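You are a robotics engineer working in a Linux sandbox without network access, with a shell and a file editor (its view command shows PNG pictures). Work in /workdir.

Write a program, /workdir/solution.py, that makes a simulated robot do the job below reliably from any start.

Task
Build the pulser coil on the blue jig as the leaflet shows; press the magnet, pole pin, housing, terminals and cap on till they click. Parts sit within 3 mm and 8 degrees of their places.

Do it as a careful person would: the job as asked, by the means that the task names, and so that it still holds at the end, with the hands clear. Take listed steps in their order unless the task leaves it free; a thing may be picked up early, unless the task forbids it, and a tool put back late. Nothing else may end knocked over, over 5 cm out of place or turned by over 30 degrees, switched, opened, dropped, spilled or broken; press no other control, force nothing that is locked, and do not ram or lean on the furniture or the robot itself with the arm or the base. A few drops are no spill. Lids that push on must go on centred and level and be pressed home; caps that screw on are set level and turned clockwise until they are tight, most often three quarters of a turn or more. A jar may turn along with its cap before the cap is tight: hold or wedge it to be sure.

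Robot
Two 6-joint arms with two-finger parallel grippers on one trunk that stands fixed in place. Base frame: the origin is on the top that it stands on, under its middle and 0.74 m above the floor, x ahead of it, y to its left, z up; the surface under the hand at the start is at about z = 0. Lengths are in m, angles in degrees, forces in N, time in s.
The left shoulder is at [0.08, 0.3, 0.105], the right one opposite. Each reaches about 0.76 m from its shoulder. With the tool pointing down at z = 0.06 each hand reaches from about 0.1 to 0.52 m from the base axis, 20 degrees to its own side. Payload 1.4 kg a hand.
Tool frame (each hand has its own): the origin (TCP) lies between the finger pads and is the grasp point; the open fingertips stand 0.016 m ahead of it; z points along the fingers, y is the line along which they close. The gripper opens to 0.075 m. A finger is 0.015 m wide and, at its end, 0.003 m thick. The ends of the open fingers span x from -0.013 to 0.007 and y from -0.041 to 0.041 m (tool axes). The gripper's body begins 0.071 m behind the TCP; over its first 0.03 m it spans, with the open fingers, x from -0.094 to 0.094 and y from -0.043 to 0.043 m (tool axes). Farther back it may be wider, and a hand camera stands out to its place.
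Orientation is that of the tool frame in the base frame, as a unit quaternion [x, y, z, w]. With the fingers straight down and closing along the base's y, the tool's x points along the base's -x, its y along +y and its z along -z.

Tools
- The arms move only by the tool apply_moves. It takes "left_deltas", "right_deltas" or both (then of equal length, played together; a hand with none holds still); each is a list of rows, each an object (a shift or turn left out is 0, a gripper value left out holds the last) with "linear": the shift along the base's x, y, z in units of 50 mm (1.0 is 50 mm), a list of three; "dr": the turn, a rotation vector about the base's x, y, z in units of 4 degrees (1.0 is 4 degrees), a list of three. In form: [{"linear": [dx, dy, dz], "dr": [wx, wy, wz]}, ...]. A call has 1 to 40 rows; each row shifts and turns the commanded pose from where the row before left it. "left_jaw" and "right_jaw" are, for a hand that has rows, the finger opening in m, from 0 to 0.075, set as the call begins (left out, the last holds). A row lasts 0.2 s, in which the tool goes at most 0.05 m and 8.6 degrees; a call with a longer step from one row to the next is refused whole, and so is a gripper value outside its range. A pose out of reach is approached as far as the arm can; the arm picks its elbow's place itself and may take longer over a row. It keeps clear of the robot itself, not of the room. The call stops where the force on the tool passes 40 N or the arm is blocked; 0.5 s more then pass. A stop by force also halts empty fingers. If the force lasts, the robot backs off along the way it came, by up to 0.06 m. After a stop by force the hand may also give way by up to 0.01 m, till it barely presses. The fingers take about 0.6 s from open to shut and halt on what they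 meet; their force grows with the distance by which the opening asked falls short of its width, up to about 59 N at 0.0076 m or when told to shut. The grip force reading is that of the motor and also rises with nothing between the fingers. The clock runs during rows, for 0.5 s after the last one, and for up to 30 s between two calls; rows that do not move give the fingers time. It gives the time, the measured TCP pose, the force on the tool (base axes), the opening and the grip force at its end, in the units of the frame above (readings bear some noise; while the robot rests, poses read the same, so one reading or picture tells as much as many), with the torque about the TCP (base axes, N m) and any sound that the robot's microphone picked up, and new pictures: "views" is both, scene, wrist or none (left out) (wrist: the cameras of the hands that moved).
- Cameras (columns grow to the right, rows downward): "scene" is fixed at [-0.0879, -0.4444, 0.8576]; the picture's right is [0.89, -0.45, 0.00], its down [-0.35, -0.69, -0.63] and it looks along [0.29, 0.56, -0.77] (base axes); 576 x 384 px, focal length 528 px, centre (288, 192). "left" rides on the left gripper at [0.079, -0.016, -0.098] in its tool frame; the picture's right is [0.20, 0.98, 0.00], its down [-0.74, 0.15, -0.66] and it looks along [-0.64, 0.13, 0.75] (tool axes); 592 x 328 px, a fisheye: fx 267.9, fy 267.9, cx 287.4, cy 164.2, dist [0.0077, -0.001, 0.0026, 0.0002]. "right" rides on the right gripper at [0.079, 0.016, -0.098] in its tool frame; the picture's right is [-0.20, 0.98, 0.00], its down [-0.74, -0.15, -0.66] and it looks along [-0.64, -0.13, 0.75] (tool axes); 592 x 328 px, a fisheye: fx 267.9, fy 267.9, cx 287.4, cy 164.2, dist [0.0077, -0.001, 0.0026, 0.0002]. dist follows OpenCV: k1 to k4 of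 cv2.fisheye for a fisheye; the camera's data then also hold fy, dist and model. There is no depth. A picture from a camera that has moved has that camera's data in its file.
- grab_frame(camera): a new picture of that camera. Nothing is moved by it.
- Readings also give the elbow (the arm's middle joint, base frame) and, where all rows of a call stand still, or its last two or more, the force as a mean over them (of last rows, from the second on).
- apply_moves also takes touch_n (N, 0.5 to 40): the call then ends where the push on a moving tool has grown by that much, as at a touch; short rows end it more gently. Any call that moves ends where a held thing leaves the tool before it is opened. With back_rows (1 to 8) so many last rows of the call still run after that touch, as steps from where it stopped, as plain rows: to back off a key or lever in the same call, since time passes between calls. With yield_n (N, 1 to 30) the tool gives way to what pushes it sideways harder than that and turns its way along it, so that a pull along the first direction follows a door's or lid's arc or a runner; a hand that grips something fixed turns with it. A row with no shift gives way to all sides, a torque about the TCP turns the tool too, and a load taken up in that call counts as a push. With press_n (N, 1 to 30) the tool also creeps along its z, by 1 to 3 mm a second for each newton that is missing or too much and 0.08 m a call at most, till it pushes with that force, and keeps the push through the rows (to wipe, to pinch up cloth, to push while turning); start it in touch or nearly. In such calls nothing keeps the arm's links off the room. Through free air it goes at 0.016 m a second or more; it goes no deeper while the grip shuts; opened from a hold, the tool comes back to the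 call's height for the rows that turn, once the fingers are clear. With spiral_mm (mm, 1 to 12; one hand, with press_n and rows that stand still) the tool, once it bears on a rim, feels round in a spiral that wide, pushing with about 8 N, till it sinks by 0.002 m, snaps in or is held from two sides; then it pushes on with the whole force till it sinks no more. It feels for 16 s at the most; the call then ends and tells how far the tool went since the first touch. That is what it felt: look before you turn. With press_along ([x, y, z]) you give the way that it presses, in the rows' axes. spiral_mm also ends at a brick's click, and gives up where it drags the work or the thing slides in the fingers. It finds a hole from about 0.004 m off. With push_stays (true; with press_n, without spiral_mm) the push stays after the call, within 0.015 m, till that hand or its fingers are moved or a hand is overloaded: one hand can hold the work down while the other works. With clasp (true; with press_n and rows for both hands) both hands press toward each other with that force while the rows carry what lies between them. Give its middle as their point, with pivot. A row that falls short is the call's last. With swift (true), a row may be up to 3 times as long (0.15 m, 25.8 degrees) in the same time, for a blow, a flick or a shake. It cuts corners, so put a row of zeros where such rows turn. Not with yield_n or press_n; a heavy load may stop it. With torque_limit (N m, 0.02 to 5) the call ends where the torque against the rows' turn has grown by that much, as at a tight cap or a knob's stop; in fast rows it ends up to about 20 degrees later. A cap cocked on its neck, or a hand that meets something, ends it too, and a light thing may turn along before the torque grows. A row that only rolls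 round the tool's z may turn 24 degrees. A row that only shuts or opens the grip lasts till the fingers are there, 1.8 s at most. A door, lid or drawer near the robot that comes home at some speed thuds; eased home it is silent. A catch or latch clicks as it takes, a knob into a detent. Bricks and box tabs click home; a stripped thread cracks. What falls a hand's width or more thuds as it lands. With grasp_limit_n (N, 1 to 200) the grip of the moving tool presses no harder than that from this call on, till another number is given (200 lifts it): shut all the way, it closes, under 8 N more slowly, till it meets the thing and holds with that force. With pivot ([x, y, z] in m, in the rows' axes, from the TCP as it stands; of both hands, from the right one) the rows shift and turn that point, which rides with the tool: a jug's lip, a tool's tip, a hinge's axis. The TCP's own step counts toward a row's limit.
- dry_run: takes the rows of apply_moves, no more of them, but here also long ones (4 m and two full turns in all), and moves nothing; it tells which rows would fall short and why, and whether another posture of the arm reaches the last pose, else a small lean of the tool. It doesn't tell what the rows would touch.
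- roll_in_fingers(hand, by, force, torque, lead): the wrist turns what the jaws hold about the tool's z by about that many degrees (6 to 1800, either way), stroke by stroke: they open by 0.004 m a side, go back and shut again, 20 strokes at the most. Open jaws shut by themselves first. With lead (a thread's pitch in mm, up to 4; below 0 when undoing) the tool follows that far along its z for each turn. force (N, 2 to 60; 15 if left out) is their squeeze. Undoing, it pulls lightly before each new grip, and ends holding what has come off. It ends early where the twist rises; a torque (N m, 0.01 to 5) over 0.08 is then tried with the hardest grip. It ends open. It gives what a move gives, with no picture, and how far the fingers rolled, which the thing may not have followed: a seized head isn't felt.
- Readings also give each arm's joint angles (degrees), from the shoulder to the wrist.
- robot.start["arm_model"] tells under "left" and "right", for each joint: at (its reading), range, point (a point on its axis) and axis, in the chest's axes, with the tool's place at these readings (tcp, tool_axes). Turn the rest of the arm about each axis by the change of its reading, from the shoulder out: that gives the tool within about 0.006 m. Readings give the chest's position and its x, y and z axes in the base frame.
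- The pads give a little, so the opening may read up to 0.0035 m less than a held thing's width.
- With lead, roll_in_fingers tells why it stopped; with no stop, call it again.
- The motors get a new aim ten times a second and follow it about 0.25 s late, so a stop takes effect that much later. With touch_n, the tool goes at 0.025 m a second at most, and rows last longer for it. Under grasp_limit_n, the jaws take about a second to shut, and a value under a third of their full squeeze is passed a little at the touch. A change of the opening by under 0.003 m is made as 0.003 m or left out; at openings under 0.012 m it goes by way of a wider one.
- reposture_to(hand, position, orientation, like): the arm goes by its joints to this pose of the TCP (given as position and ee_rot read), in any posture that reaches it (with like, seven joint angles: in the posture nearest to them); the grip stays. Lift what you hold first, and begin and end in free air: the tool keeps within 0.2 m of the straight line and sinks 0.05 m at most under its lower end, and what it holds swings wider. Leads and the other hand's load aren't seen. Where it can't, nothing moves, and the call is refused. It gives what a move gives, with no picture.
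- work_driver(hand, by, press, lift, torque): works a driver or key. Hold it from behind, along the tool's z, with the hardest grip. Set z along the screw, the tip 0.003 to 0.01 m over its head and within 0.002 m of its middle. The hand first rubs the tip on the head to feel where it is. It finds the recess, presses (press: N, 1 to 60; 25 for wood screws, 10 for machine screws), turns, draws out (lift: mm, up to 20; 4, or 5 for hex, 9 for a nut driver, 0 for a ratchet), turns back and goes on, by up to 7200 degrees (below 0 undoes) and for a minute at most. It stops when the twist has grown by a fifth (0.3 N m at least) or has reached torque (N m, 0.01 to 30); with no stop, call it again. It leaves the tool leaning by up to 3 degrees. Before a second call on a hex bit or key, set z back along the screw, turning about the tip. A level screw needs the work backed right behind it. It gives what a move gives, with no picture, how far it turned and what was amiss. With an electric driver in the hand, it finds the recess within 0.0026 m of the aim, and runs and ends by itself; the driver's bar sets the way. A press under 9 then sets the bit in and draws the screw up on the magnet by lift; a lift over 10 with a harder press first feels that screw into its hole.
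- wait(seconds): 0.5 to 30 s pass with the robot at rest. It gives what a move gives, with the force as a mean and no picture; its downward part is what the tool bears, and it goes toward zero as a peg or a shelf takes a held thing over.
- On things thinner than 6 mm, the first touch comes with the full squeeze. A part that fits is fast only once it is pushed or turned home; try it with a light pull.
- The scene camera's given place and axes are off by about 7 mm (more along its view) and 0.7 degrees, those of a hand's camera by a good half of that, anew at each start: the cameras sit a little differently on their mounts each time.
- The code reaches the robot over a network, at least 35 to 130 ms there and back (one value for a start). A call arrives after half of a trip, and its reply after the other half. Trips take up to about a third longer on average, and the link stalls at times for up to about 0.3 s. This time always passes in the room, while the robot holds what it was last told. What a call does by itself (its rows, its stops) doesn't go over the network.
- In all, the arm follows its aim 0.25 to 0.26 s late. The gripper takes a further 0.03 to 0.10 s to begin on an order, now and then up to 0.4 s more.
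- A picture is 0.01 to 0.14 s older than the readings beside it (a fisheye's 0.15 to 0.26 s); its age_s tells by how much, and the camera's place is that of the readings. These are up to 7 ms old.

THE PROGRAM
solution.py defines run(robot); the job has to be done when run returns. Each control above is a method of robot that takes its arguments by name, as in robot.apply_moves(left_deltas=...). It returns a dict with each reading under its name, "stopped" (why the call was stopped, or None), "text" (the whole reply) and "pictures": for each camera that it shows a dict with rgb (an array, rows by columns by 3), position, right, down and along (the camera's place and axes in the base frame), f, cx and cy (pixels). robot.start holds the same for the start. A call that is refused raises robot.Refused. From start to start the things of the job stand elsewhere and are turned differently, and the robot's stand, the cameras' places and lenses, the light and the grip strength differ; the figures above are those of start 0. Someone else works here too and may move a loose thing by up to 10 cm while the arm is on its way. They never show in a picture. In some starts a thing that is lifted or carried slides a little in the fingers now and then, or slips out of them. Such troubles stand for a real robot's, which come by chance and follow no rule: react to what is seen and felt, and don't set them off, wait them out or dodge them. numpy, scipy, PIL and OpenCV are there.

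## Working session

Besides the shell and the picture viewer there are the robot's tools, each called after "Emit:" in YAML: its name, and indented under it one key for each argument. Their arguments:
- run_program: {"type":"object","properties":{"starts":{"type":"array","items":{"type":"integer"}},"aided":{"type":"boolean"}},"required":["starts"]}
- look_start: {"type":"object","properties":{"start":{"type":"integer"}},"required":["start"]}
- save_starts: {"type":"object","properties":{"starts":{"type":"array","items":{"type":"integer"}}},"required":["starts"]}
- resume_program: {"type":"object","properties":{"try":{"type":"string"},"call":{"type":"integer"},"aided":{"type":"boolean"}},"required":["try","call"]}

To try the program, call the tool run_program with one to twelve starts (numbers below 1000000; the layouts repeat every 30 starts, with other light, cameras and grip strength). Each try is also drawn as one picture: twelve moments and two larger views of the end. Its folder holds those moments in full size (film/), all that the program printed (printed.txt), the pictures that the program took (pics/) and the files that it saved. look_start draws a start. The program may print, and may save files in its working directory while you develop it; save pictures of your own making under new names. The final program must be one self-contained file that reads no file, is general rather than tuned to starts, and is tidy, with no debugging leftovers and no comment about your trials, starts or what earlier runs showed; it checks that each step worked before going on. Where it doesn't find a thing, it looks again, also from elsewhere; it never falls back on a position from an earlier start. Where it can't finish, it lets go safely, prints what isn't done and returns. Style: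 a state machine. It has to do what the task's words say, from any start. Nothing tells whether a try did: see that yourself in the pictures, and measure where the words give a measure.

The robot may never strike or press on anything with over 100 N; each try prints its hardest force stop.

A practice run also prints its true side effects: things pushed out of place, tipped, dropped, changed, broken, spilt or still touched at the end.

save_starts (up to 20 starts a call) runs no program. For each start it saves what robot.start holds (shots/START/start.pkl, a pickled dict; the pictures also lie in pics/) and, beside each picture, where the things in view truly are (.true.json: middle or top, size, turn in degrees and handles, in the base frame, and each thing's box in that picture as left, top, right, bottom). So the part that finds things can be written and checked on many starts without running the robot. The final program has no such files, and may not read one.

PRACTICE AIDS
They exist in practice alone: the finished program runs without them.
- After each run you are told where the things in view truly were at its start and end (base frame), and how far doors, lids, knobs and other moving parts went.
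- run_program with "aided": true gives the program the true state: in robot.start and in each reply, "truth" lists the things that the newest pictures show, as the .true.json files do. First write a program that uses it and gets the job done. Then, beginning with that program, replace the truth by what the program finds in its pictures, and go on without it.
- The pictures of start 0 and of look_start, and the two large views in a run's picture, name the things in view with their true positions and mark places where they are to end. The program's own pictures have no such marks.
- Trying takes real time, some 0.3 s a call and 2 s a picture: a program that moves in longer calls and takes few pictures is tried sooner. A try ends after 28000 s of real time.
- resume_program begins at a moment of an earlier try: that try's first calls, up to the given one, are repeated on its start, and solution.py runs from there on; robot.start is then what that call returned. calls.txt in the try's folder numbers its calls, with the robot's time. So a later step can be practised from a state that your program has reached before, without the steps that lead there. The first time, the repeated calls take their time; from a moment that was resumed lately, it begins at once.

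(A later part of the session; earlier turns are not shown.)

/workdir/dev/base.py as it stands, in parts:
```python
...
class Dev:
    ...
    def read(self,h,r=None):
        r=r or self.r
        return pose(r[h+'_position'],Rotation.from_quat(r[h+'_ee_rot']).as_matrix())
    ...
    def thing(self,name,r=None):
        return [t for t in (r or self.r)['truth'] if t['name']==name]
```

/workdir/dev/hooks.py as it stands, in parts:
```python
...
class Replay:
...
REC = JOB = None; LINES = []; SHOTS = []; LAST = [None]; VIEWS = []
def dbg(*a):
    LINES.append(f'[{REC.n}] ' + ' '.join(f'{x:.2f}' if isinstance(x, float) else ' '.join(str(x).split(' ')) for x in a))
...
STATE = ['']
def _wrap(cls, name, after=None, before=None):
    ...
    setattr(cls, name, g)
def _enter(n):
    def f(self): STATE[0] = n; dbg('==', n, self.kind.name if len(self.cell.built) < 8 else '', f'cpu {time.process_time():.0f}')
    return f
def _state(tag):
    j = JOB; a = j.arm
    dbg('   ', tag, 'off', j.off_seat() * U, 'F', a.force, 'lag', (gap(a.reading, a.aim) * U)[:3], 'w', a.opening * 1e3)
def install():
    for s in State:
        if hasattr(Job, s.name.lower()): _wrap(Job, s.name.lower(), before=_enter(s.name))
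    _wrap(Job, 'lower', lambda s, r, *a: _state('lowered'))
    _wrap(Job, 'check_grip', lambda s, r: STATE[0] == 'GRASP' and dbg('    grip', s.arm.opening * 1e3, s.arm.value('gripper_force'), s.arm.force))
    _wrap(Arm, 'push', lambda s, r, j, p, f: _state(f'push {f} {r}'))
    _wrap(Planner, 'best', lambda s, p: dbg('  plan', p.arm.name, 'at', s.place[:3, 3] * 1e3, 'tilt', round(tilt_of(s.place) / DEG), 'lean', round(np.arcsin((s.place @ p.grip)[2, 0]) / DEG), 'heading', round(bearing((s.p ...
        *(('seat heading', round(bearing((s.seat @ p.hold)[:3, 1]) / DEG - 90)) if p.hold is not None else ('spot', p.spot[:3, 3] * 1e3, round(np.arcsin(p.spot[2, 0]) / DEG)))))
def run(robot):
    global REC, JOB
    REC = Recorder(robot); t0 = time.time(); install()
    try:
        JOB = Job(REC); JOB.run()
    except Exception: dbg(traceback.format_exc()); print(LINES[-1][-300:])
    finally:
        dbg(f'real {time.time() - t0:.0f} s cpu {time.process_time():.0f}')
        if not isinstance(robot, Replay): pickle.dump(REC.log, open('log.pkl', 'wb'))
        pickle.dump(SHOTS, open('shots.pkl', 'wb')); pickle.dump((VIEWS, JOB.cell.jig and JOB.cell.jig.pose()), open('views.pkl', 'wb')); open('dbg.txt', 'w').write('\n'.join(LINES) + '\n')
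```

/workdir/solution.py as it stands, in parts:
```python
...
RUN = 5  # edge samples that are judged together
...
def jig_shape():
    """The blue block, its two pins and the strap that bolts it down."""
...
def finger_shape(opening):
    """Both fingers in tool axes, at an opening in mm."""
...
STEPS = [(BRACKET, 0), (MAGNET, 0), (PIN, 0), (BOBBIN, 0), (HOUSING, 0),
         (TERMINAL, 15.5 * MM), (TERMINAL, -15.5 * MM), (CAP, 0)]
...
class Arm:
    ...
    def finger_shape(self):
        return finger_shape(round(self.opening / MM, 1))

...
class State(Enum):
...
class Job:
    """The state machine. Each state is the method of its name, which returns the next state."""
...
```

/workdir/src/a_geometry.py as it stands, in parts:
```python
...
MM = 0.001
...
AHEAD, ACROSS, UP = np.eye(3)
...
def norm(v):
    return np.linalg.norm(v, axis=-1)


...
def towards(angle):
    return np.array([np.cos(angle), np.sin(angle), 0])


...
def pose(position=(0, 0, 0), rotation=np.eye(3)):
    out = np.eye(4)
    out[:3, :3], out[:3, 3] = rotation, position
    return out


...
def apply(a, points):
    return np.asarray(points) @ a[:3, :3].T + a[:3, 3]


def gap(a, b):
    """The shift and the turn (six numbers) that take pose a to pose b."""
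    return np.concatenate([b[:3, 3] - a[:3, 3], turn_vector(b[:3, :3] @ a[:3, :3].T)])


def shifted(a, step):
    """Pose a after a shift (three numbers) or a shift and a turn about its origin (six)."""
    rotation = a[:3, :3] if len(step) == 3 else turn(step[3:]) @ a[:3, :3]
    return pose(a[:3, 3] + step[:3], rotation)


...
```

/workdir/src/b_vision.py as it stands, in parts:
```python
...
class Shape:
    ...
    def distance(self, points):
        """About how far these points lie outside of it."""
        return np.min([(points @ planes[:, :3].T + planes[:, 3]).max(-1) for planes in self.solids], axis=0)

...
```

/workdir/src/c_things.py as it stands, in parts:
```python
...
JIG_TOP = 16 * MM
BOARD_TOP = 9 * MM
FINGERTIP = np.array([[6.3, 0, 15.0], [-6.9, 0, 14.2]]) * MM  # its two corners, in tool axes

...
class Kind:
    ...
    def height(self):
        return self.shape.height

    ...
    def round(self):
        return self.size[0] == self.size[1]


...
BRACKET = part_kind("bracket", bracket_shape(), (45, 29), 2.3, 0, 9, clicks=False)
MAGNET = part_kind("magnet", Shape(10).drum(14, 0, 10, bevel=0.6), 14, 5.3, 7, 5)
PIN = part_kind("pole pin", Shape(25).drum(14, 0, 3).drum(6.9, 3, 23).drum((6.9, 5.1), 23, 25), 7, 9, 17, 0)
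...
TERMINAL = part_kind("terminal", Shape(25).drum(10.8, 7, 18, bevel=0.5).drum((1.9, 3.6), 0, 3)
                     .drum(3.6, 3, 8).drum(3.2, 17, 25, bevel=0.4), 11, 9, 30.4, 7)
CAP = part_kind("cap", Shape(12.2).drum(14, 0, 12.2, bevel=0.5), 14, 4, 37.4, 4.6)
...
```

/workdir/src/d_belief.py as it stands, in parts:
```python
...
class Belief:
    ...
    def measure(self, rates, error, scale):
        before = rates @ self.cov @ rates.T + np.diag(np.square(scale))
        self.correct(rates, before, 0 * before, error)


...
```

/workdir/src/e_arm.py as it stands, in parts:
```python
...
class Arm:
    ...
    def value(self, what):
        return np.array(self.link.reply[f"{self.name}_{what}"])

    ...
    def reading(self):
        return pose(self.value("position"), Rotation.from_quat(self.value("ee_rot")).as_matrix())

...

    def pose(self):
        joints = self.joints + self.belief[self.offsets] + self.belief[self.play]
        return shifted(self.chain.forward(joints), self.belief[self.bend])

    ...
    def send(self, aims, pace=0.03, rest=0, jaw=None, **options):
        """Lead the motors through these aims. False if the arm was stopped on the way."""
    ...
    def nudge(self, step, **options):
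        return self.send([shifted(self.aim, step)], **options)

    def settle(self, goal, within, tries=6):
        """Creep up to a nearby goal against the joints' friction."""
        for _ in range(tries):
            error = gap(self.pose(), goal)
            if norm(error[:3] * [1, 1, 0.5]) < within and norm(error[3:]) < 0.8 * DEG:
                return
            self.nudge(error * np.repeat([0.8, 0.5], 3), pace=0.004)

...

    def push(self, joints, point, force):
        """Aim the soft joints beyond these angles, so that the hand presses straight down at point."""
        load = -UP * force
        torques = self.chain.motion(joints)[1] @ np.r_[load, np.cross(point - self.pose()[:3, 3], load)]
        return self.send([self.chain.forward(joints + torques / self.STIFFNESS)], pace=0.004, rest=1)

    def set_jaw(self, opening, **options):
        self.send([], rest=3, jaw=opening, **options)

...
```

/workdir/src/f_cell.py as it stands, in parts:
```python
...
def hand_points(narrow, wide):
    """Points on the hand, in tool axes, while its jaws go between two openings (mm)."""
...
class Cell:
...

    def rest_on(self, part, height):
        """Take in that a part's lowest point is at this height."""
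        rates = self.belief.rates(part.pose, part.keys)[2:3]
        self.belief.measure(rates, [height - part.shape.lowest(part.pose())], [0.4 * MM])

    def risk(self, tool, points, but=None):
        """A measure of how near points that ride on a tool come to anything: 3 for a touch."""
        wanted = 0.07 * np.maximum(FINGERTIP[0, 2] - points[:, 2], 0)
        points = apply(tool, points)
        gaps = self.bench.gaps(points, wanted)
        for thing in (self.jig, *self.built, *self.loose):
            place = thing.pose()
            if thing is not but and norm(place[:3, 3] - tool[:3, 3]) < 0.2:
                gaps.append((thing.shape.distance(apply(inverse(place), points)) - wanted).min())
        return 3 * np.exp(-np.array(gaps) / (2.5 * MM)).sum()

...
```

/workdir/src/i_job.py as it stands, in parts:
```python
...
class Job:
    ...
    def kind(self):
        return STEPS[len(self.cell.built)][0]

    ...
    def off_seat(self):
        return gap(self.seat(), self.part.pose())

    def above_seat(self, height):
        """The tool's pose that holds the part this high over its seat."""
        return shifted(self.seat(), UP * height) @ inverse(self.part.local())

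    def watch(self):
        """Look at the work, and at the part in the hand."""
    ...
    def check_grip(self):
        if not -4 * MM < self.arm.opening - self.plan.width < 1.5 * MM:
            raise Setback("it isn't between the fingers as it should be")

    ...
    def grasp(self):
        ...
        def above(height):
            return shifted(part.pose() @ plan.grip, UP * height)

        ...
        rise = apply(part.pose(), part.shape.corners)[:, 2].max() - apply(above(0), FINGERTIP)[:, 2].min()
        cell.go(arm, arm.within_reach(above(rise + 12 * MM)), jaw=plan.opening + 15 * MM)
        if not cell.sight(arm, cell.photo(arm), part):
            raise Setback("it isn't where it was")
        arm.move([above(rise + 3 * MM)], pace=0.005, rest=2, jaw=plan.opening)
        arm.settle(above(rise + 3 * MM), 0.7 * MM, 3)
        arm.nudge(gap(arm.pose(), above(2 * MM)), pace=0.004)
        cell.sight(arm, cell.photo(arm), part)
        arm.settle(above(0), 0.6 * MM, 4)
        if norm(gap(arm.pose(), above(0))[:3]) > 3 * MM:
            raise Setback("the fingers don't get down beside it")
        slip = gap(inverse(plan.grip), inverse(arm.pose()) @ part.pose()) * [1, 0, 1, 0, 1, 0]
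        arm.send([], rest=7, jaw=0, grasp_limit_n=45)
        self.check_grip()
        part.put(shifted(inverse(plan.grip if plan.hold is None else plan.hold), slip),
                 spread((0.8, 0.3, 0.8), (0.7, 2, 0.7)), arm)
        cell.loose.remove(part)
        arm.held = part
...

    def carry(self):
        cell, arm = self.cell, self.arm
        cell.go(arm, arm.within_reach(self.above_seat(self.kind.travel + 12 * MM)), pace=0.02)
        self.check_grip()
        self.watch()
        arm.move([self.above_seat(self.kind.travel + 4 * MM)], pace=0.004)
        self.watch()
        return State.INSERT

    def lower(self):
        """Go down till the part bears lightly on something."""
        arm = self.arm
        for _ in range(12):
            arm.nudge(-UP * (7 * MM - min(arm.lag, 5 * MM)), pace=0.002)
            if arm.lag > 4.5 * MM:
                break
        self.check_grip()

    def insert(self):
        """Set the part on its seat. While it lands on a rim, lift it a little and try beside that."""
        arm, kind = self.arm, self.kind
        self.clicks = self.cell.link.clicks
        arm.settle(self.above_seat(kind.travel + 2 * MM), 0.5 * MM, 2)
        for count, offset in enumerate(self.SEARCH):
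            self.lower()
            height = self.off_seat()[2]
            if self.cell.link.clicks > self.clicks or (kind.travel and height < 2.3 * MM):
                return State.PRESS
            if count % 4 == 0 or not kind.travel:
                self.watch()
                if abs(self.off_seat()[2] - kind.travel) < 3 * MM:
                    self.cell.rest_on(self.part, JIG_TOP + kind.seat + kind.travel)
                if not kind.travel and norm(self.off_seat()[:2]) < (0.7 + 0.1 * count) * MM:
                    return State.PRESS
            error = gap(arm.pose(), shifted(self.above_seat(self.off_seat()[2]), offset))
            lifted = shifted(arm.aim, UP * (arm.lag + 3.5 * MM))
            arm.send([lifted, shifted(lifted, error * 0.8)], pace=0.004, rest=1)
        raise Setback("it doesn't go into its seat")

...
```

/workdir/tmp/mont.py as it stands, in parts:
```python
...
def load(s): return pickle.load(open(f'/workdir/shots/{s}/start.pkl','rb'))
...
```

```bash
cd /workdir; cat > dev/d <<'E'
#!/bin/bash
tr -s ' ' < /workdir/runs/$1/dbg.txt | sed 's/\[ /[/g; s/ \]/]/g' | cut -c1-${2:-170}
E
chmod +x dev/d; dev/d 007_start24 | sed -n '/^\[114\]/,/^\[131\]/p' | grep -v "see jig\|see brac"; sed -n 88,93p runs/008_start9/calls.txt | cut -c1-150
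python3 - <<'E'
s=open('/workdir/dev/hooks.py').read()
s=s.replace("def _enter(n):\n    def f(self): STATE[0] = n;","""import io, zlib, base64
CKPT = {}; RESUME = None
class _P(pickle.Pickler):
    def persistent_id(self, o):
        if o is REC: return ('g', 'REC')
        if isinstance(o, type) and globals().get(o.__name__) is o and o.__module__ == __name__: return ('g', o.__name__)
        for i, (k, _) in enumerate(STEPS):
            if o is k: return ('k', i)
            if o is k.shape: return ('s', i)
        if isinstance(o, Shape): return ('j', 0) if o is JOB.cell.jig.shape else ('f', 0)
class _U(pickle.Unpickler):
    def persistent_load(self, p):
        return globals()[p[1]] if p[0] == 'g' else STEPS[p[1]][0] if p[0] == 'k' else STEPS[p[1]][0].shape if p[0] == 's' else jig_shape() if p[0] == 'j' else finger_shape(20)
def _save(n):
    b = io.BytesIO(); _P(b).dump((n, JOB, REC.all)); CKPT[REC.n] = zlib.compress(b.getvalue())
def _enter(n):
    def f(self): STATE[0] = n; _save(n);""")
s=s.replace("        JOB = Job(REC); JOB.run()\n","""        if RESUME:
            n, JOB, REC.all = _U(io.BytesIO(zlib.decompress(base64.b64decode(RESUME)))).load()
            for a in JOB.cell.arms: a.fingers.shape = a.finger_shape()
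            JOB.find_jig = lambda: (JOB.__dict__.pop('find_jig'), State[n])[1]
        else: JOB = Job(REC)
        JOB.run()
""")
s=s.replace("        pickle.dump(SHOTS,","        pickle.dump(CKPT, open('ckpt.pkl', 'wb'))\n        pickle.dump(SHOTS,")
open('/workdir/dev/hooks.py','w').write(s)
E
cat > dev/build.py <<'E'
# build.py [extra dev files...] [RUN:CALL]   -> solution.py (dev build);  build.py final -> plain program
import sys, glob, pickle, base64, os
os.chdir('/workdir')
s = ''.join(open(f).read() for f in sorted(glob.glob('src/*.py')))
if sys.argv[1:] != ['final']:
    s += open('dev/hooks.py').read()
    for a in sys.argv[1:]:
        if ':' in a:
            run, n = a.split(':'); s += f"RESUME = {base64.b64encode(pickle.load(open(f'runs/{run}/ckpt.pkl', 'rb'))[int(n)])!r}\n"
        else: s += open(f'dev/{a}.py').read()
compile(s, 'solution.py', 'exec'); open('solution.py', 'w').write(s)
E
cat > dev/replay.py <<'E'
import sys, os
os.chdir('/workdir/tmp'); exec(compile(open('/workdir/solution.py').read(), '/workdir/solution.py', 'exec'))
try: run(Replay(f'/workdir/runs/{sys.argv[1]}/log.pkl'))
except Replay.End as e: print('replay ended at', e)
E
python3 dev/build.py aid; python3 dev/replay.py 008_start9; cp tmp/ckpt.pkl runs/008_start9/; tail -3 tmp/dbg.txt; ls -la tmp/ckpt.pkl; du -sh runs/008_start9
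```

```text
[114] l see magnet ok sc 0.45 sh 0.37 su 0 [0.1 -0.7 -1. -0. -0.1 0.] at [333.1 8.9 36.2] tilt 0.1 true [340. 11. 39.] 2
[114] near off [-0. -0.1 7.9 -0. -0.1 -0.] F [0. 0.4 0.3] lag [0.2 0.4 -1.9 0.1 0.1 0.2] w 12.70
[115] down off [0.1 -0.1 7.9 -0. -0.1 -0.] F [0.2 0.6 0.2] lag [0.1 0.4 -2.9 0.1 0.1 0.2] w 12.70
[116] down off [0.2 -0.3 7.3 -0. -0.1 -0.] F [-0.5 1. -0.2] lag [-0. 0.7 -3.3 0.1 0.1 0.2] w 12.70
[117] down off [-0.3 0.3 5.1 0. -0.1 -0.] F [0. -0.7 0.8] lag [0.4 0.3 -2.1 0.1 0.1 0.2] w 12.70
[118] down off [-0.3 0.5 4.9 0. -0.1 -0.] F [-0.3 0.6 0.] lag [0.6 -0. -2.9 0.1 0.1 0.2] w 12.70
[119] down off [0.3 -0.1 4.7 -0.1 -0.1 -0.] F [-0.1 -0.7 0.2] lag [0.2 0.2 -3.7 0.1 0.1 0.2] w 12.70
[120] down off [0.5 -0.4 4. -0.1 -0.2 -0.] F [-0.9 1.5 0.5] lag [-0.1 0.5 -4. 0.2 0.2 0.2] w 12.70
[121] down off [0.3 -0.2 3.2 -0.2 -0.2 -0.] F [1. 0.7 0.2] lag [-0.2 0.6 -4.2 0.2 0.2 0.2] w 12.70
[122] down off [0.2 -0.6 2.5 -0.2 -0.2 -0.2] F [0.7 -0.9 1.1] lag [-0.3 1.1 -4.6 0.2 0.2 0.4] w 12.70
[123] down off [0.4 -0.4 2.5 -0.2 -0.2 -0.] F [0.7 -1.1 2.7] lag [-0.5 0.9 -5.5 0.2 0.2 0.2] w 12.70
[124] down off [0.5 -0.3 2.5 -0.2 -0.2 -0.] F [0.4 -0.7 3.6] lag [-0.6 0.8 -6.5 0.2 0.2 0.2] w 12.70
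[125] down off [0.5 -0.3 2.4 -0.2 -0.2 -0.] F [-1.1 -0.5 5.] lag [-0.6 0.8 -7.4 0.2 0.2 0.2] w 12.70
[126] down off [0.5 -0.3 2.4 -0.2 -0.2 -0.] F [-0.3 -1.5 5.3] lag [-0.6 0.8 -8.4 0.2 0.2 0.2] w 12.70
[127] down off [0.5 -0.3 2.3 -0.2 -0.2 -0.] F [0.7 -2.2 4.8] lag [-0.6 0.8 -9.3 0.2 0.2 0.2] w 12.70
[128] down off [0.5 -0.3 2.3 -0.2 -0.2 -0.] F [0.9 -1.9 6.] lag [-0.6 0.8 -10.3 0.2 0.2 0.2] w 12.70
[129] down off [0.5 -0.2 1.7 -0.2 -0.3 0.] F [0.7 -2.3 8.3] lag [-0.6 0.7 -12.8 0.3 0.3 0.2] w 12.70
[130] down off [0.5 -0.1 1.7 -0.3 -0.4 0.] F [0.3 -2.4 7.9] lag [-0.6 0.6 -15.8 0.4 0.4 0.2] w 12.70
[131] down off [0.5 -0.2 1.6 -0.6 -0.4 0.1] F [0.4 -2.1 8.4] lag [-0.5 0.6 -18.7 0.6 0.4 0.1] w 12.70
88 115.0 s apply_moves
89 115.0 s grab_frame
90 116.5 s apply_moves
91 116.5 s grab_frame
92 117.7 s apply_moves
93 118.5 s apply_moves
~~~~^^^^^^^^^^^^^^^^^^^
  File "/workdir/solution.py", line 1325, in persistent_id
    if isinstance(o, Shape): return ('j', 0) if o is JOB.cell.jig.shape else ('f', 0)
                                                     ^^^^^^^^^^^^^^^^^^
AttributeError: 'NoneType' object has no attribute 'shape'

AttributeError: 'NoneType' object has no attribute 'shape'

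[0] real 0 s cpu 1
-rw-r--r-- 1 agent agent 5 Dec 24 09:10 tmp/ckpt.pkl
38M	runs/008_start9
```

```bash
cd /workdir; sed -i 's/if o is JOB.cell.jig.shape else/if JOB.cell.jig and o is JOB.cell.jig.shape else/' dev/hooks.py; python3 dev/build.py aid; for r in 008_start9 008_start22 008_start0; do python3 dev/replay.py $r; cp tmp/ckpt.pkl runs/$r/; tail -1 tmp/dbg.txt; done; ls -la tmp/ckpt.pkl; df -h . | tail -1; dev/d 008_start0 | sed -n '/GRASP magnet/,$p' | grep -v "see jig\|see bracket" | head -24
cat > dev/x.py <<'E'
def insert(self):
    arm = self.arm; self.clicks = self.cell.link.clicks
    for trial, off in enumerate(((0, 0), (1.5, 0), (0, -1.5), (-1.5, 1.5))):
        arm.settle(shifted(self.above_seat(self.kind.travel + 2 * MM), np.r_[off, 0] * MM), 0.5 * MM, 3)
        arm.nudge(-UP * 9 * MM, pace=.002); _state(f'trial {off}')
        for R in (2, 3, 4, 5, 6.5, 8, 10):
            c = shifted(arm.aim, -UP * (6.5 * MM - arm.lag))
            arm.send([shifted(c, towards(a) * R * MM * min(1, (17 - k) / 6, (k + 1) / 2)) for k, a in enumerate(np.arange(18) * np.pi / 3)], pace=.02); _state(f'stir {R}')
            if self.off_seat()[2] < 1.2 * MM: break
        self.watch(); _state('seen')
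        if trial < 3: arm.nudge(UP * (arm.lag + 9 * MM), pace=.003)
    arm.push(arm.joints, self.part.pose()[:3, 3], 1)
    arm.set_jaw(.02); arm.nudge(UP * .012); self.watch()
    arm.send([], rest=6, jaw=0.0)
    arm.settle(shifted(self.above_seat(0), UP * .008), .0005, 3)
    arm.nudge(-UP * 9 * MM, pace=.002); _state('on top')
    j = arm.joints
    for f in (4, 8, 13, 18, 23, 28): arm.push(j, self.part.pose()[:3, 3], f)
    arm.push(j, self.part.pose()[:3, 3], 1); arm.nudge(UP * .02)
    return State.END
Job.insert = insert
E
python3 dev/build.py aid x 008_start9:91
```

```text
magnet: it doesn't go into its seat
[148] real 6 s cpu 7
magnet: it doesn't click
[128] real 6 s cpu 7
magnet: it doesn't go into its seat
[154] real 7 s cpu 8
-rw-r--r-- 1 agent agent 1739687 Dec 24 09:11 tmp/ckpt.pkl
/dev/vda        252G  1.9G   80G   3% /
[76] == GRASP magnet cpu 6
[78] plan right at [117.2 121.6 5.1] tilt 0 lean 0 heading 78 w 14 24 cost 3.26 risk 0.00 seat heading 59
[80] r see magnet ok sc 0.73 sh 1.00 su 7 [2.1 -1.6 0.3 3.1 -1.2 -0.1] at [-126. 110.7 5.1] tilt 0.0 true [-126. 107. 5.] 0
[86] r see magnet ok sc 0.56 sh 1.00 su 5 [0.1 -0.6 0.6 3.2 -0.4 -0.1] at [-126. 110.3 5.2] tilt 0.1 true [-126. 107. 5.] 0
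[88] grip 12.50 43.5 [0.1 0.8 0.5]
[89] grip 12.50 44.1 [-0.5 0.6 -1.]
[89] == CARRY magnet cpu 8
[91] r see magnet ok sc 0.61 sh 0.41 su 3 [0.3 0.2 0.6 2.7 -1.4 0.] at [2.4 4. 46.8] tilt 1.6 true [2. 3. 49.] 0
[93] r see magnet ok sc 0.55 sh 0.38 su 1 [0.2 0.2 -0.2 1.2 -1.1 -0.] at [0.2 1.1 40.4] tilt 1.4 true [0. -0. 42.] 1
[93] == INSERT magnet cpu 9
[97] lowered off [0.3 -0.2 2.4 0.2 -0.2 -0.] F [0.2 0.6 3.8] lag [-0.3 -1.1 -6.2] w 12.50
[98] r see magnet ok sc 0.49 sh 0.26 su 1 [-0.5 -0.6 1.1 0.7 -0.5 0.] at [-0.1 -0.1 31.] tilt 0.8 true [-1. -1. 33.] 2
[101] lowered off [-0.5 0.6 4. 0.3 -0.1 -0.] F [0.7 0.1 2.4] lag [0.1 -1.8 -5.8] w 12.50
[104] lowered off [-0. -0.1 4.1 -0.2 0.1 -0.] F [0. 0.3 1.2] lag [0. -1.7 -4.6] w 12.50
[107] lowered off [-1.5 0.1 4.2 -0.2 0.1 0.3] F [1.7 1.2 5.9] lag [1.5 -1.8 -6.7] w 12.50
[110] lowered off [1.7 -0.3 4.6 0. -0. -0.] F [0.4 1.4 4.8] lag [0.4 -1.6 -6.7] w 12.50
[111] r see magnet ok sc 0.60 sh 0.26 su 1 [0.3 0.3 -0.8 0.2 -0.4 0.] at [1.5 -0.2 32.8] tilt 0.2 true [2. -1. 33.] 3
[113] lowered off [0.5 -0. 4.7 0. 0.2 0.] F [-0.1 0.2 4.3] lag [0.6 -0.8 -4.7] w 12.50
[116] lowered off [0.7 1.3 4.7 0.4 -0. 0.] F [1. 0.5 6.] lag [-0.3 -1.3 -7.3] w 12.50
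[119] lowered off [-0.7 -0.2 4.4 0.2 0.2 -0.] F [1. 2.5 4.7] lag [-0.4 -0.9 -6.8] w 12.50
[122] lowered off [-0.7 -0.7 4.5 -0.1 -0. 0.] F [0.2 -0.1 3.5] lag [-0.3 -1. -6.9] w 12.50
[123] r see magnet ok sc 0.60 sh 0.26 su 0 [0.1 0.2 -0.4 0.3 -0.1 0.] at [0.6 -1.8 32.6] tilt 0.1 true [1. -2. 33.] 3
[126] lowered off [0.5 -1.7 4. -0.3 0. -0.2] F [0. 0. 4.] lag [-0.5 -0.4 -6.4] w 12.50
[129] lowered off [2.4 0.4 4.5 0.2 -0.2 0.1] F [1.4 1.2 4.2] lag [-1.1 -1.1 -6.9] w 12.50
```

Emit:
resume_program:
  try: "008_start9"
  call: 91
  aided: true

```text
start 9: the program ran to its end; ended at 280 s after 68 calls; force stops 0; side effects: none; picture: runs/009_start9/film.png
truly, at the start (base frame, m): coil bracket middle [0.448, 0.008, 0.006], turned 125.0 degrees; wound bobbin middle [0.317, 0.279, 0.007], turned 19.0 degrees; round magnet middle [0.29, 0.141, 0.014], turned -168.0 degrees; pole pin middle [0.388, 0.2, 0.022], turned -124.0 degrees; coil housing middle [0.241, -0.02, 0.015], turned 73.0 degrees; green terminal middle [0.313, -0.221, 0.022], turned 3.0 degrees; green terminal middle [0.238, -0.12, 0.013], turned -14.0 degrees; red pole cap middle [0.177, -0.103, 0.006], turned -48.0 degrees; yellow plug middle [0.401, 0.332, 0.007], turned -90.0 degrees; yellow plug middle [0.401, 0.388, 0.007], turned -90.0 degrees; short parts board middle [0.387, -0.174, 0.009], turned -84.0 degrees; yellow lead middle [0.285, 0.36, 0.003]; long parts board middle [0.317, 0.168, 0.005], turned -92.0 degrees; white plug middle [0.401, 0.452, 0.007], turned -90.0 degrees; white plug middle [0.401, 0.508, 0.007], turned -90.0 degrees; white lead middle [0.285, 0.48, 0.003]
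truly, at the end (base frame, m): coil bracket middle [0.34, 0.01, 0.022], turned 90.0 degrees; wound bobbin middle [0.317, 0.279, 0.007], turned 19.0 degrees; round magnet middle [0.34, 0.01, 0.031], turned 175.0 degrees; pole pin middle [0.388, 0.2, 0.022], turned -124.0 degrees; coil housing middle [0.241, -0.02, 0.015], turned 73.0 degrees; green terminal middle [0.313, -0.221, 0.022], turned 3.0 degrees; green terminal middle [0.238, -0.12, 0.013], turned -14.0 degrees; red pole cap middle [0.177, -0.103, 0.006], turned -48.0 degrees; long parts board middle [0.317, 0.168, 0.005], turned -92.0 degrees; short parts board middle [0.387, -0.174, 0.009], turned -84.0 degrees; coil leaflet middle [0.623, -0.018, 0.133], turned -91.0 degrees; yellow plug middle [0.401, 0.332, 0.007], turned -90.0 degrees; yellow lead middle [0.285, 0.36, 0.003]; yellow plug middle [0.401, 0.388, 0.007], turned -90.0 degrees; white plug middle [0.401, 0.452, 0.007], turned -90.0 degrees
```

```bash
cd /workdir; dev/d 009_start9 | grep -v "see jig\|see bracket\|stir [345] "; python3 dev/show.py 009_start9 $(dev/d 009_start9 | grep "see magnet" | sed 's/\[\([0-9]*\)\].*/\1/' | paste -sd,) 45
```

```text
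[0] == INSERT magnet cpu 1
[4] trial (0, 0) off [0.7 -1. 2.1 -0.2 -0.3 0.] F [2.3 -1.8 2.7] lag [-1.4 -0.1 -3.1] w 12.60
[5] stir 2 off [0.7 -0.9 2. -0.6 -0.8 0.] F [-0.5 -0.5 3.3] lag [-1.3 -0.3 -6.3] w 12.60
[9] stir 6.5 off [0.3 -1.6 1.8 -0.8 -1.1 -0.1] F [-0.5 0.8 1.6] lag [-0.8 0.3 -6.7] w 12.60
[10] stir 8 off [0.1 -1.9 1.8 -0.9 -0.8 -0.1] F [-0.5 0.2 2.7] lag [-0.7 0.5 -6.5] w 12.60
[11] stir 10 off [0.1 -1.8 1.9 -0.9 -0.8 0.1] F [-0.5 0.3 1.] lag [-0.7 0.4 -6.6] w 12.60
[12] l see magnet ok sc 0.71 sh 0.20 su 0 [0. -0. -0. 0.7 0.3 0.] at [0. -1.8 30.2] tilt 1.0 true [-1. -1. 32.] 5
[12] seen off [0.3 -1.2 2.1 -0.7 -0.7 -0.1] F [-0.5 0.3 1.] lag [-0.7 0.4 -6.6] w 12.60
[17] trial (1.5, 0) off [2.6 -1.5 3.1 -0.3 -0.2 0.] F [-0.3 -1.2 3.5] lag [0.6 1.2 -6.] w 12.60
[18] stir 2 off [3. -1.3 3.1 -0.3 -0.3 0.] F [0.1 -1.1 2.8] lag [0.3 0.9 -6.5] w 12.60
[22] stir 6.5 off [2.7 -1.4 3. -0.5 -0.2 -0.1] F [-1. 1. 1.7] lag [0.5 1. -6.6] w 12.60
[23] stir 8 off [3.2 -2.5 3. -0.9 -0.2 -0.2] F [-1.8 0.6 1.1] lag [0. 2. -6.5] w 12.60
[24] stir 10 off [1.9 -0.7 2. -0.7 0.1 -0.1] F [-2.2 1.7 1.1] lag [1.2 0.2 -5.5] w 12.60
[25] l see magnet ok sc 0.71 sh 0.20 su 0 [0.1 -0.1 -0.2 0.6 0.3 -0.] at [1. -1.6 30.1] tilt 0.5 true [1. -0. 32.] 4
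[25] seen off [1.3 -0.9 2. -0.5 0. -0.3] F [-2.2 1.7 1.1] lag [1.2 0.2 -5.5] w 12.60
[30] trial (0, -1.5) off [0.5 -1.6 2.8 0.2 -0.3 0.2] F [0.8 -0.7 3.5] lag [-0.4 0.7 -5.6] w 12.60
[31] stir 2 off [0.2 -1.6 2.3 0.1 -0.3 0.1] F [0.3 -0.2 3.] lag [-0.1 0.7 -6.] w 12.60
[35] stir 6.5 off [0.5 -0.7 2. -0.2 -0.7 0.1] F [0. 0.8 2.] lag [-0.2 -0.2 -6.5] w 12.60
[36] stir 8 off [0.3 -0.9 2.1 -0.1 -0.5 0.1] F [-1. -0.2 1.7] lag [-0.1 -0. -6.6] w 12.60
[37] stir 10 off [0. -1.5 2. -0.3 -0.5 0.2] F [-2. 2. 0.6] lag [0.2 0.5 -6.4] w 12.60
[38] l see magnet ok sc 0.73 sh 0.20 su 0 [0.1 -0.1 -0.1 0.5 0.1 0.] at [0.3 -2. 30.] tilt 0.5 true [0. -1. 32.] 5
[38] seen off [0.6 -1.1 2. -0.2 -0.5 0.1] F [-2. 2. 0.6] lag [0.2 0.5 -6.4] w 12.60
[43] trial (-1.5, 1.5) off [-1.1 0.6 4.3 -0.2 -0.2 0.] F [1.8 -1.9 2.2] lag [0.5 -0. -3.2] w 12.60
[44] stir 2 off [-0.8 0.9 3.9 -0.5 -0.4 -0.1] F [0.4 0.1 2.9] lag [0.2 -0.3 -6.1] w 12.60
[48] stir 6.5 off [-1.3 0.7 3.8 -0.8 -0.6 -0.2] F [-0.9 0.3 1.2] lag [0.7 -0.2 -6.5] w 12.60
[49] stir 8 off [-0.7 0.3 3.7 -0.8 -0.7 -0.2] F [-0.9 1. 1.6] lag [0.2 0.2 -6.4] w 12.60
[50] stir 10 off [-0.9 -1.2 3.8 -1.2 -0.4 -0.1] F [-1.7 2. 1.2] lag [0.3 1.5 -6.7] w 12.60
[51] l see magnet ok sc 0.70 sh 0.20 su 0 [0. -0. -0.1 0.2 -0.2 0.] at [-2.3 -2.8 31.8] tilt 1.3 true [-3. -1. 34.] 5
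[51] seen off [-2. -2. 3.7 -1.1 -0.6 -0.2] F [-1.7 2. 1.2] lag [0.3 1.5 -6.7] w 12.60
[52] push 1 True off [-2.5 -1.2 4.1 -1.2 -0.5 -0.1] F [-0.3 0.1 0.5] lag [0.2 -0.2 -2.9] w 12.60
[55] l see magnet NO sc 0.07 sh 1.00 su 0 [0.7 -0.5 -1. 0.4 0.2 -0.] at [-4.7 -0.1 38.3] tilt 0.6 true [0. -0. 31.] 40
[60] on top off [-0.6 0.2 10.4 -0.2 -0.1 0.1] F [-0.5 -0.8 7.8] lag [2.9 -1.2 -16.2] w 0.00
[61] push 4 True off [-1.1 -0.1 10.8 -0.3 -0.1 -0.] F [0.5 -1. 3.7] lag [-0.5 2.1 -10.5] w 0.00
[62] push 8 True off [-1. 0.4 10.1 -0.3 -0.1 0.1] F [-1.3 -0.3 6.1] lag [-1.8 3.8 -19.8] w 0.00
[63] push 13 True off [-1.5 0. 9.1 -0.1 -0.1 0.1] F [0.5 -0.6 11.4] lag [-3.1 7.1 -31.3] w 0.00
[64] push 18 True off [-0.7 0.7 8.7 -0.1 -0.2 0.1] F [-0.1 -0.4 17.7] lag [-5.9 9.6 -43.1] w 0.00
[65] push 23 True off [-1. 0.8 7.8 -0. 0. 0.1] F [-0.4 -1.4 21.5] lag [-8.1 13. -54.4] w 0.00
[66] push 28 True off [-1.6 1.7 6.3 0.3 0.3 0.] F [-0.4 1.1 26.1] lag [-10.1 16. -64.8] w 0.00
[67] push 1 True off [-1.3 1. 11.1 -0.3 -0.1 -0.2] F [-0.6 0.2 0.1] lag [0.5 -0.5 -3.1] w 0.00
[68] real 408 s cpu 2
```

View /workdir/tmp/o.png

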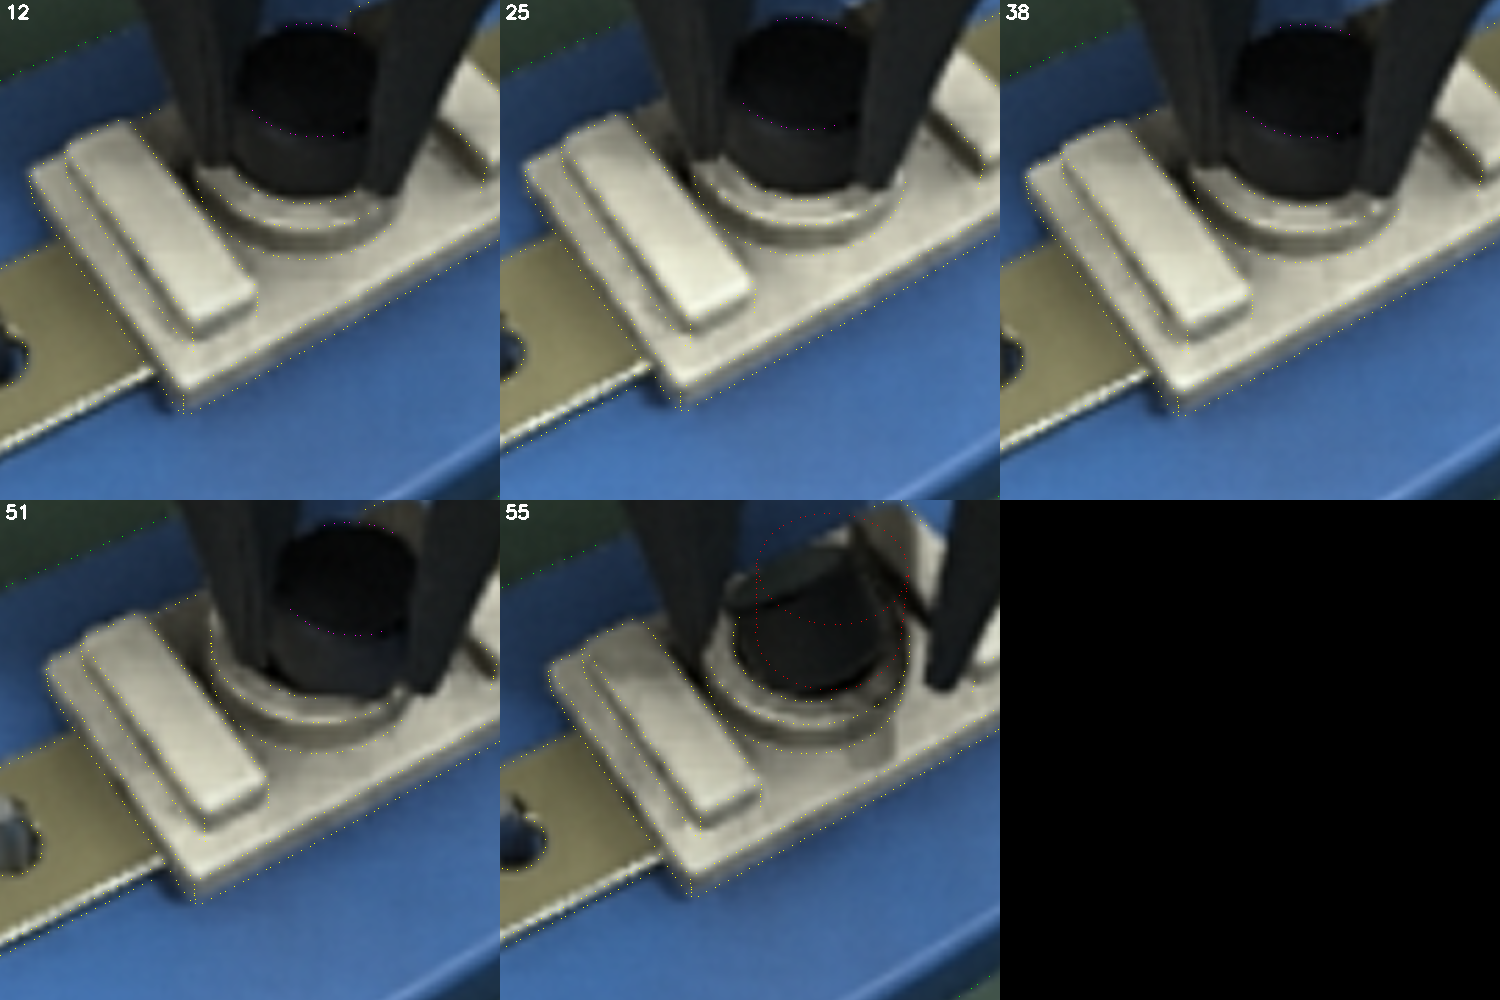

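```bash
cd /workdir
cat > dev/sub.py <<'E'
def sub(f,a,b):
    f='/workdir/'+f; s=open(f).read(); assert s.count(a)==1,(f,a,s.count(a)); open(f,'w').write(s.replace(a,b))
def between(f,a,z,b):
    f='/workdir/'+f; s=open(f).read(); assert s.count(a)==1,(f,a,s.count(a)); i=s.index(a); j=s.index(z,i+len(a)); open(f,'w').write(s[:i]+b+s[j:])
E
python3 - <<'E'
exec(open('/workdir/dev/sub.py').read())
sub('src/c_things.py','[[6.3, 0, 15.0], [-6.9, 0, 14.2]]','[[6.3, 0, 15.8], [-6.9, 0, 15.2]]')
sub('src/c_things.py','14, 5.3, 7, 5)','14, 5.8, 7, 5)')
sub('src/c_things.py','11, 9, 30.4, 7)','11, 9.5, 30.4, 7)')
between('src/f_cell.py','    def rest_on','    def risk','''    def touches(self, thing, corners, height):
        """Take in that the lowest of these corners of a thing is at this height."""
        def where():
            return pose(min(apply(thing.pose(), corners), key=lambda point: point[2]))

        rates = self.belief.rates(where, thing.keys)[2:3]
        self.belief.measure(rates, [height - where()[2, 3]], [0.4 * MM])

''')
sub('src/e_arm.py','''    def push(self''','''    def lower(self, most):
        """Go down, by this much at most, till the hand bears lightly on something."""
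        lowest = self.reading[2, 3] - most
        while self.reading[2, 3] > lowest:
            before = self.reading[2, 3]
            went = self.nudge(-UP * (7.5 * MM - min(self.lag, 5.5 * MM)), pace=0.002)
            if not went or before - self.reading[2, 3] < 0.8 * MM:
                return True
        return False

    def push(self''')
between('src/i_job.py','    def lower','    def insert','')
sub('src/i_job.py','''            self.lower()
''','''            arm.lower(self.off_seat()[2] + 4 * MM)
            self.check_grip()
''')
sub('src/i_job.py','self.cell.rest_on(self.part, JIG_TOP','self.cell.touches(self.part, kind.shape.corners, JIG_TOP')
sub('src/i_job.py','''        arm.settle(above(0), 0.6 * MM, 4)
''','''        if part.kind.round:
            self.feel_floor(above(0))
        arm.settle(above(0), 0.6 * MM, 5)
''')
sub('src/i_job.py','''    def carry(self''','''    def feel_floor(self, tool):
        """Touch the surface beside the part, as pictures tell too little of a small part's distance."""
        cell, arm = self.cell, self.arm
        floor = self.part.shape.lowest(self.part.pose())
        drop = apply(tool, FINGERTIP)[:, 2].min() - floor
        if cell.risk(shifted(tool, UP * (1.5 * MM - drop)), arm.points(), self.part) < 2.5:
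            arm.settle(tool, 1.2 * MM, 2)
            if arm.lower(drop + 7 * MM) and abs(apply(arm.pose(), FINGERTIP)[:, 2].min() - floor) < 4.5 * MM:
                cell.touches(arm, FINGERTIP, floor)
            arm.nudge(UP * (arm.lag + drop), pace=0.004)

''')
sub('src/e_arm.py','''    def pose(self):
        joints''','''    def points(self):
        return hand_points(round(self.opening / MM), round(self.opening / MM))

    def pose(self):
        joints''')
sub('src/e_arm.py','norm(error[:3] * [1, 1, 0.5])','norm(error[:3])')
sub('dev/hooks.py',"""    _wrap(Job, 'lower', lambda s, r, *a: _state('lowered'))
""","""    _wrap(Arm, 'lower', lambda s, r, *a: _state('lowered') if STATE[0] != 'GRASP' else dbg('    floor', r, 'tips', apply(s.pose(), FINGERTIP)[:, 2] * 1e3, s.force, s.lag * 1e3))
""")
sub('dev/hooks.py',"""s.arm.value('gripper_force'), s.arm.force))""","""s.arm.value('gripper_force'), '' if s.arm.held else gap(s.part.pose() @ s.plan.grip, s.arm.pose()) * U))""")
E
python3 dev/build.py aid;  python3 dev/fake.py 007_start22; tail -3 tmp/dbg.txt
```

```text
q = [a for a in JOB.cell.arms if a.name == h][0].chain.solve(p); s.r[h + '_joint angles'] = np.insert(q / DEG, 2, 0)
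                                                                                                          ~~^~~~~
TypeError: unsupported operand type(s) for /: 'NoneType' and 'float'

TypeError: unsupported operand type(s) for /: 'NoneType' and 'float'

[7] real 0 s cpu 1Traceback (most recent call last):
  File "/workdir/dev/build.py", line 11, in <module>
    compile(s, 'solution.py', 'exec'); open('solution.py', 'w').write(s)
    ~~~~~~~^^^^^^^^^^^^^^^^^^^^^^^^^^
  File "solution.py", line 1191
    ):
    ^
SyntaxError: unmatched ')'
```

Emit:
run_program:
  starts: [33,36,41]
  aided: true

```text
start 33: the program ran to its end; ended at 105 s after 51 calls; force stops 0; side effects: none; picture: runs/010_start33/film.png
truly, at the start (base frame, m): coil bracket middle [0.449, -0.041, 0.006], turned 49.0 degrees; wound bobbin middle [0.227, 0.083, 0.007], turned -135.0 degrees; round magnet middle [0.407, 0.037, 0.005], turned -105.0 degrees; pole pin middle [0.425, 0.141, 0.022], turned -135.0 degrees; coil housing middle [0.289, -0.226, 0.024], turned 79.0 degrees; green terminal middle [0.323, 0.151, 0.022], turned 40.0 degrees; green terminal middle [0.479, -0.107, 0.013], turned -71.0 degrees; red pole cap middle [0.197, -0.002, 0.006], turned 22.0 degrees; yellow plug middle [0.401, 0.332, 0.007], turned -90.0 degrees; yellow plug middle [0.401, 0.388, 0.007], turned -90.0 degrees; long parts board middle [0.358, 0.205, 0.005], turned -91.0 degrees; short parts board middle [0.364, -0.199, 0.009], turned -95.0 degrees; yellow lead middle [0.285, 0.36, 0.003]; white plug middle [0.401, 0.452, 0.007], turned -90.0 degrees; white plug middle [0.401, 0.508, 0.007], turned -90.0 degrees; white lead middle [0.285, 0.48, 0.003]
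truly, at the end (base frame, m): coil bracket middle [0.449, -0.041, 0.006], turned 49.0 degrees; wound bobbin middle [0.227, 0.083, 0.007], turned -135.0 degrees; round magnet middle [0.407, 0.037, 0.005], turned -105.0 degrees; pole pin middle [0.425, 0.141, 0.022], turned -135.0 degrees; coil housing middle [0.289, -0.226, 0.024], turned 79.0 degrees; green terminal middle [0.323, 0.151, 0.022], turned 40.0 degrees; green terminal middle [0.479, -0.107, 0.013], turned -71.0 degrees; red pole cap middle [0.197, -0.002, 0.006], turned 22.0 degrees; short parts board middle [0.364, -0.199, 0.009], turned -95.0 degrees; long parts board middle [0.358, 0.205, 0.005], turned -91.0 degrees; coil leaflet middle [0.615, -0.027, 0.133], turned -93.0 degrees; yellow plug middle [0.401, 0.332, 0.007], turned -90.0 degrees; yellow lead middle [0.285, 0.36, 0.003]; yellow plug middle [0.401, 0.388, 0.007], turned -90.0 degrees; white plug middle [0.401, 0.452, 0.007], turned -90.0 degrees

start 36: the program ran to its end; ended at 103 s after 51 calls; force stops 0; side effects: none; picture: runs/010_start36/film.png
truly, at the start (base frame, m): coil bracket middle [0.273, 0.149, 0.015], turned -170.0 degrees; wound bobbin middle [0.433, -0.016, 0.007], turned -69.0 degrees; round magnet middle [0.39, 0.108, 0.014], turned -31.0 degrees; pole pin middle [0.492, 0.15, 0.013], turned -168.0 degrees; coil housing middle [0.275, -0.239, 0.024], turned -115.0 degrees; green terminal middle [0.477, 0.002, 0.013], turned 44.0 degrees; green terminal middle [0.383, -0.028, 0.013], turned 144.0 degrees; red pole cap middle [0.243, 0.007, 0.006], turned 165.0 degrees; yellow plug middle [0.401, 0.332, 0.007], turned -90.0 degrees; yellow plug middle [0.401, 0.388, 0.007],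 turned -90.0 degrees; yellow lead middle [0.285, 0.36, 0.003]; long parts board middle [0.323, 0.177, 0.005], turned -100.0 degrees; white plug middle [0.401, 0.452, 0.007], turned -90.0 degrees; short parts board middle [0.271, -0.187, 0.009], turned -75.0 degrees; white plug middle [0.401, 0.508, 0.007], turned -90.0 degrees; white lead middle [0.285, 0.48, 0.003]
truly, at the end (base frame, m): coil bracket middle [0.273, 0.149, 0.015], turned -170.0 degrees; wound bobbin middle [0.433, -0.016, 0.007], turned -69.0 degrees; round magnet middle [0.39, 0.108, 0.014], turned -31.0 degrees; pole pin middle [0.492, 0.15, 0.013], turned -168.0 degrees; coil housing middle [0.275, -0.239, 0.024], turned -115.0 degrees; green terminal middle [0.477, 0.002, 0.013], turned 44.0 degrees; green terminal middle [0.383, -0.028, 0.013], turned 144.0 degrees; red pole cap middle [0.243, 0.007, 0.006], turned 165.0 degrees; long parts board middle [0.323, 0.177, 0.005], turned -100.0 degrees; short parts board middle [0.271, -0.187, 0.009], turned -75.0 degrees; coil leaflet middle [0.619, 0.01, 0.133], turned -90.0 degrees; yellow plug middle [0.401, 0.332, 0.007], turned -90.0 degrees; yellow lead middle [0.285, 0.36, 0.003]; yellow plug middle [0.401, 0.388, 0.007], turned -90.0 degrees; white plug middle [0.401, 0.452, 0.007], turned -90.0 degrees

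start 41: the program ran to its end; ended at 103 s after 50 calls; force stops 0; side effects: none; picture: runs/010_start41/film.png
truly, at the start (base frame, m): coil bracket middle [0.449, -0.03, 0.006], turned 47.0 degrees; wound bobbin middle [0.454, 0.078, 0.007], turned 79.0 degrees; round magnet middle [0.277, 0.14, 0.014], turned -87.0 degrees; pole pin middle [0.417, 0.051, 0.013], turned -6.0 degrees; coil housing middle [0.264, -0.225, 0.015], turned -22.0 degrees; green terminal middle [0.302, 0.041, 0.013], turned 57.0 degrees; green terminal middle [0.496, 0.124, 0.013], turned 98.0 degrees; red pole cap middle [0.495, 0.074, 0.006], turned -105.0 degrees; yellow plug middle [0.401, 0.332, 0.007], turned -90.0 degrees; yellow plug middle [0.401, 0.388, 0.007], turned -90.0 degrees; yellow lead middle [0.285, 0.36, 0.003]; white plug middle [0.401, 0.452, 0.007], turned -90.0 degrees; long parts board middle [0.296, 0.171, 0.005], turned -90.0 degrees; white plug middle [0.401, 0.508, 0.007], turned -90.0 degrees; white lead middle [0.285, 0.48, 0.003]; short parts board middle [0.218, -0.126, 0.009], turned -106.0 degrees
truly, at the end (base frame, m): coil bracket middle [0.449, -0.03, 0.006], turned 47.0 degrees; wound bobbin middle [0.454, 0.078, 0.007], turned 79.0 degrees; round magnet middle [0.277, 0.14, 0.014], turned -87.0 degrees; pole pin middle [0.417, 0.051, 0.013], turned -6.0 degrees; coil housing middle [0.264, -0.225, 0.015], turned -22.0 degrees; green terminal middle [0.302, 0.041, 0.013], turned 57.0 degrees; green terminal middle [0.496, 0.124, 0.013], turned 98.0 degrees; red pole cap middle [0.495, 0.074, 0.006], turned -105.0 degrees; long parts board middle [0.296, 0.171, 0.005], turned -90.0 degrees; short parts board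 middle [0.218, -0.126, 0.009], turned -106.0 degrees; coil leaflet middle [0.627, -0.023, 0.133], turned -90.0 degrees; yellow plug middle [0.401, 0.332, 0.007], turned -90.0 degrees; yellow lead middle [0.285, 0.36, 0.003]; yellow plug middle [0.401, 0.388, 0.007], turned -90.0 degrees; white plug middle [0.401, 0.452, 0.007], turned -90.0 degrees
```

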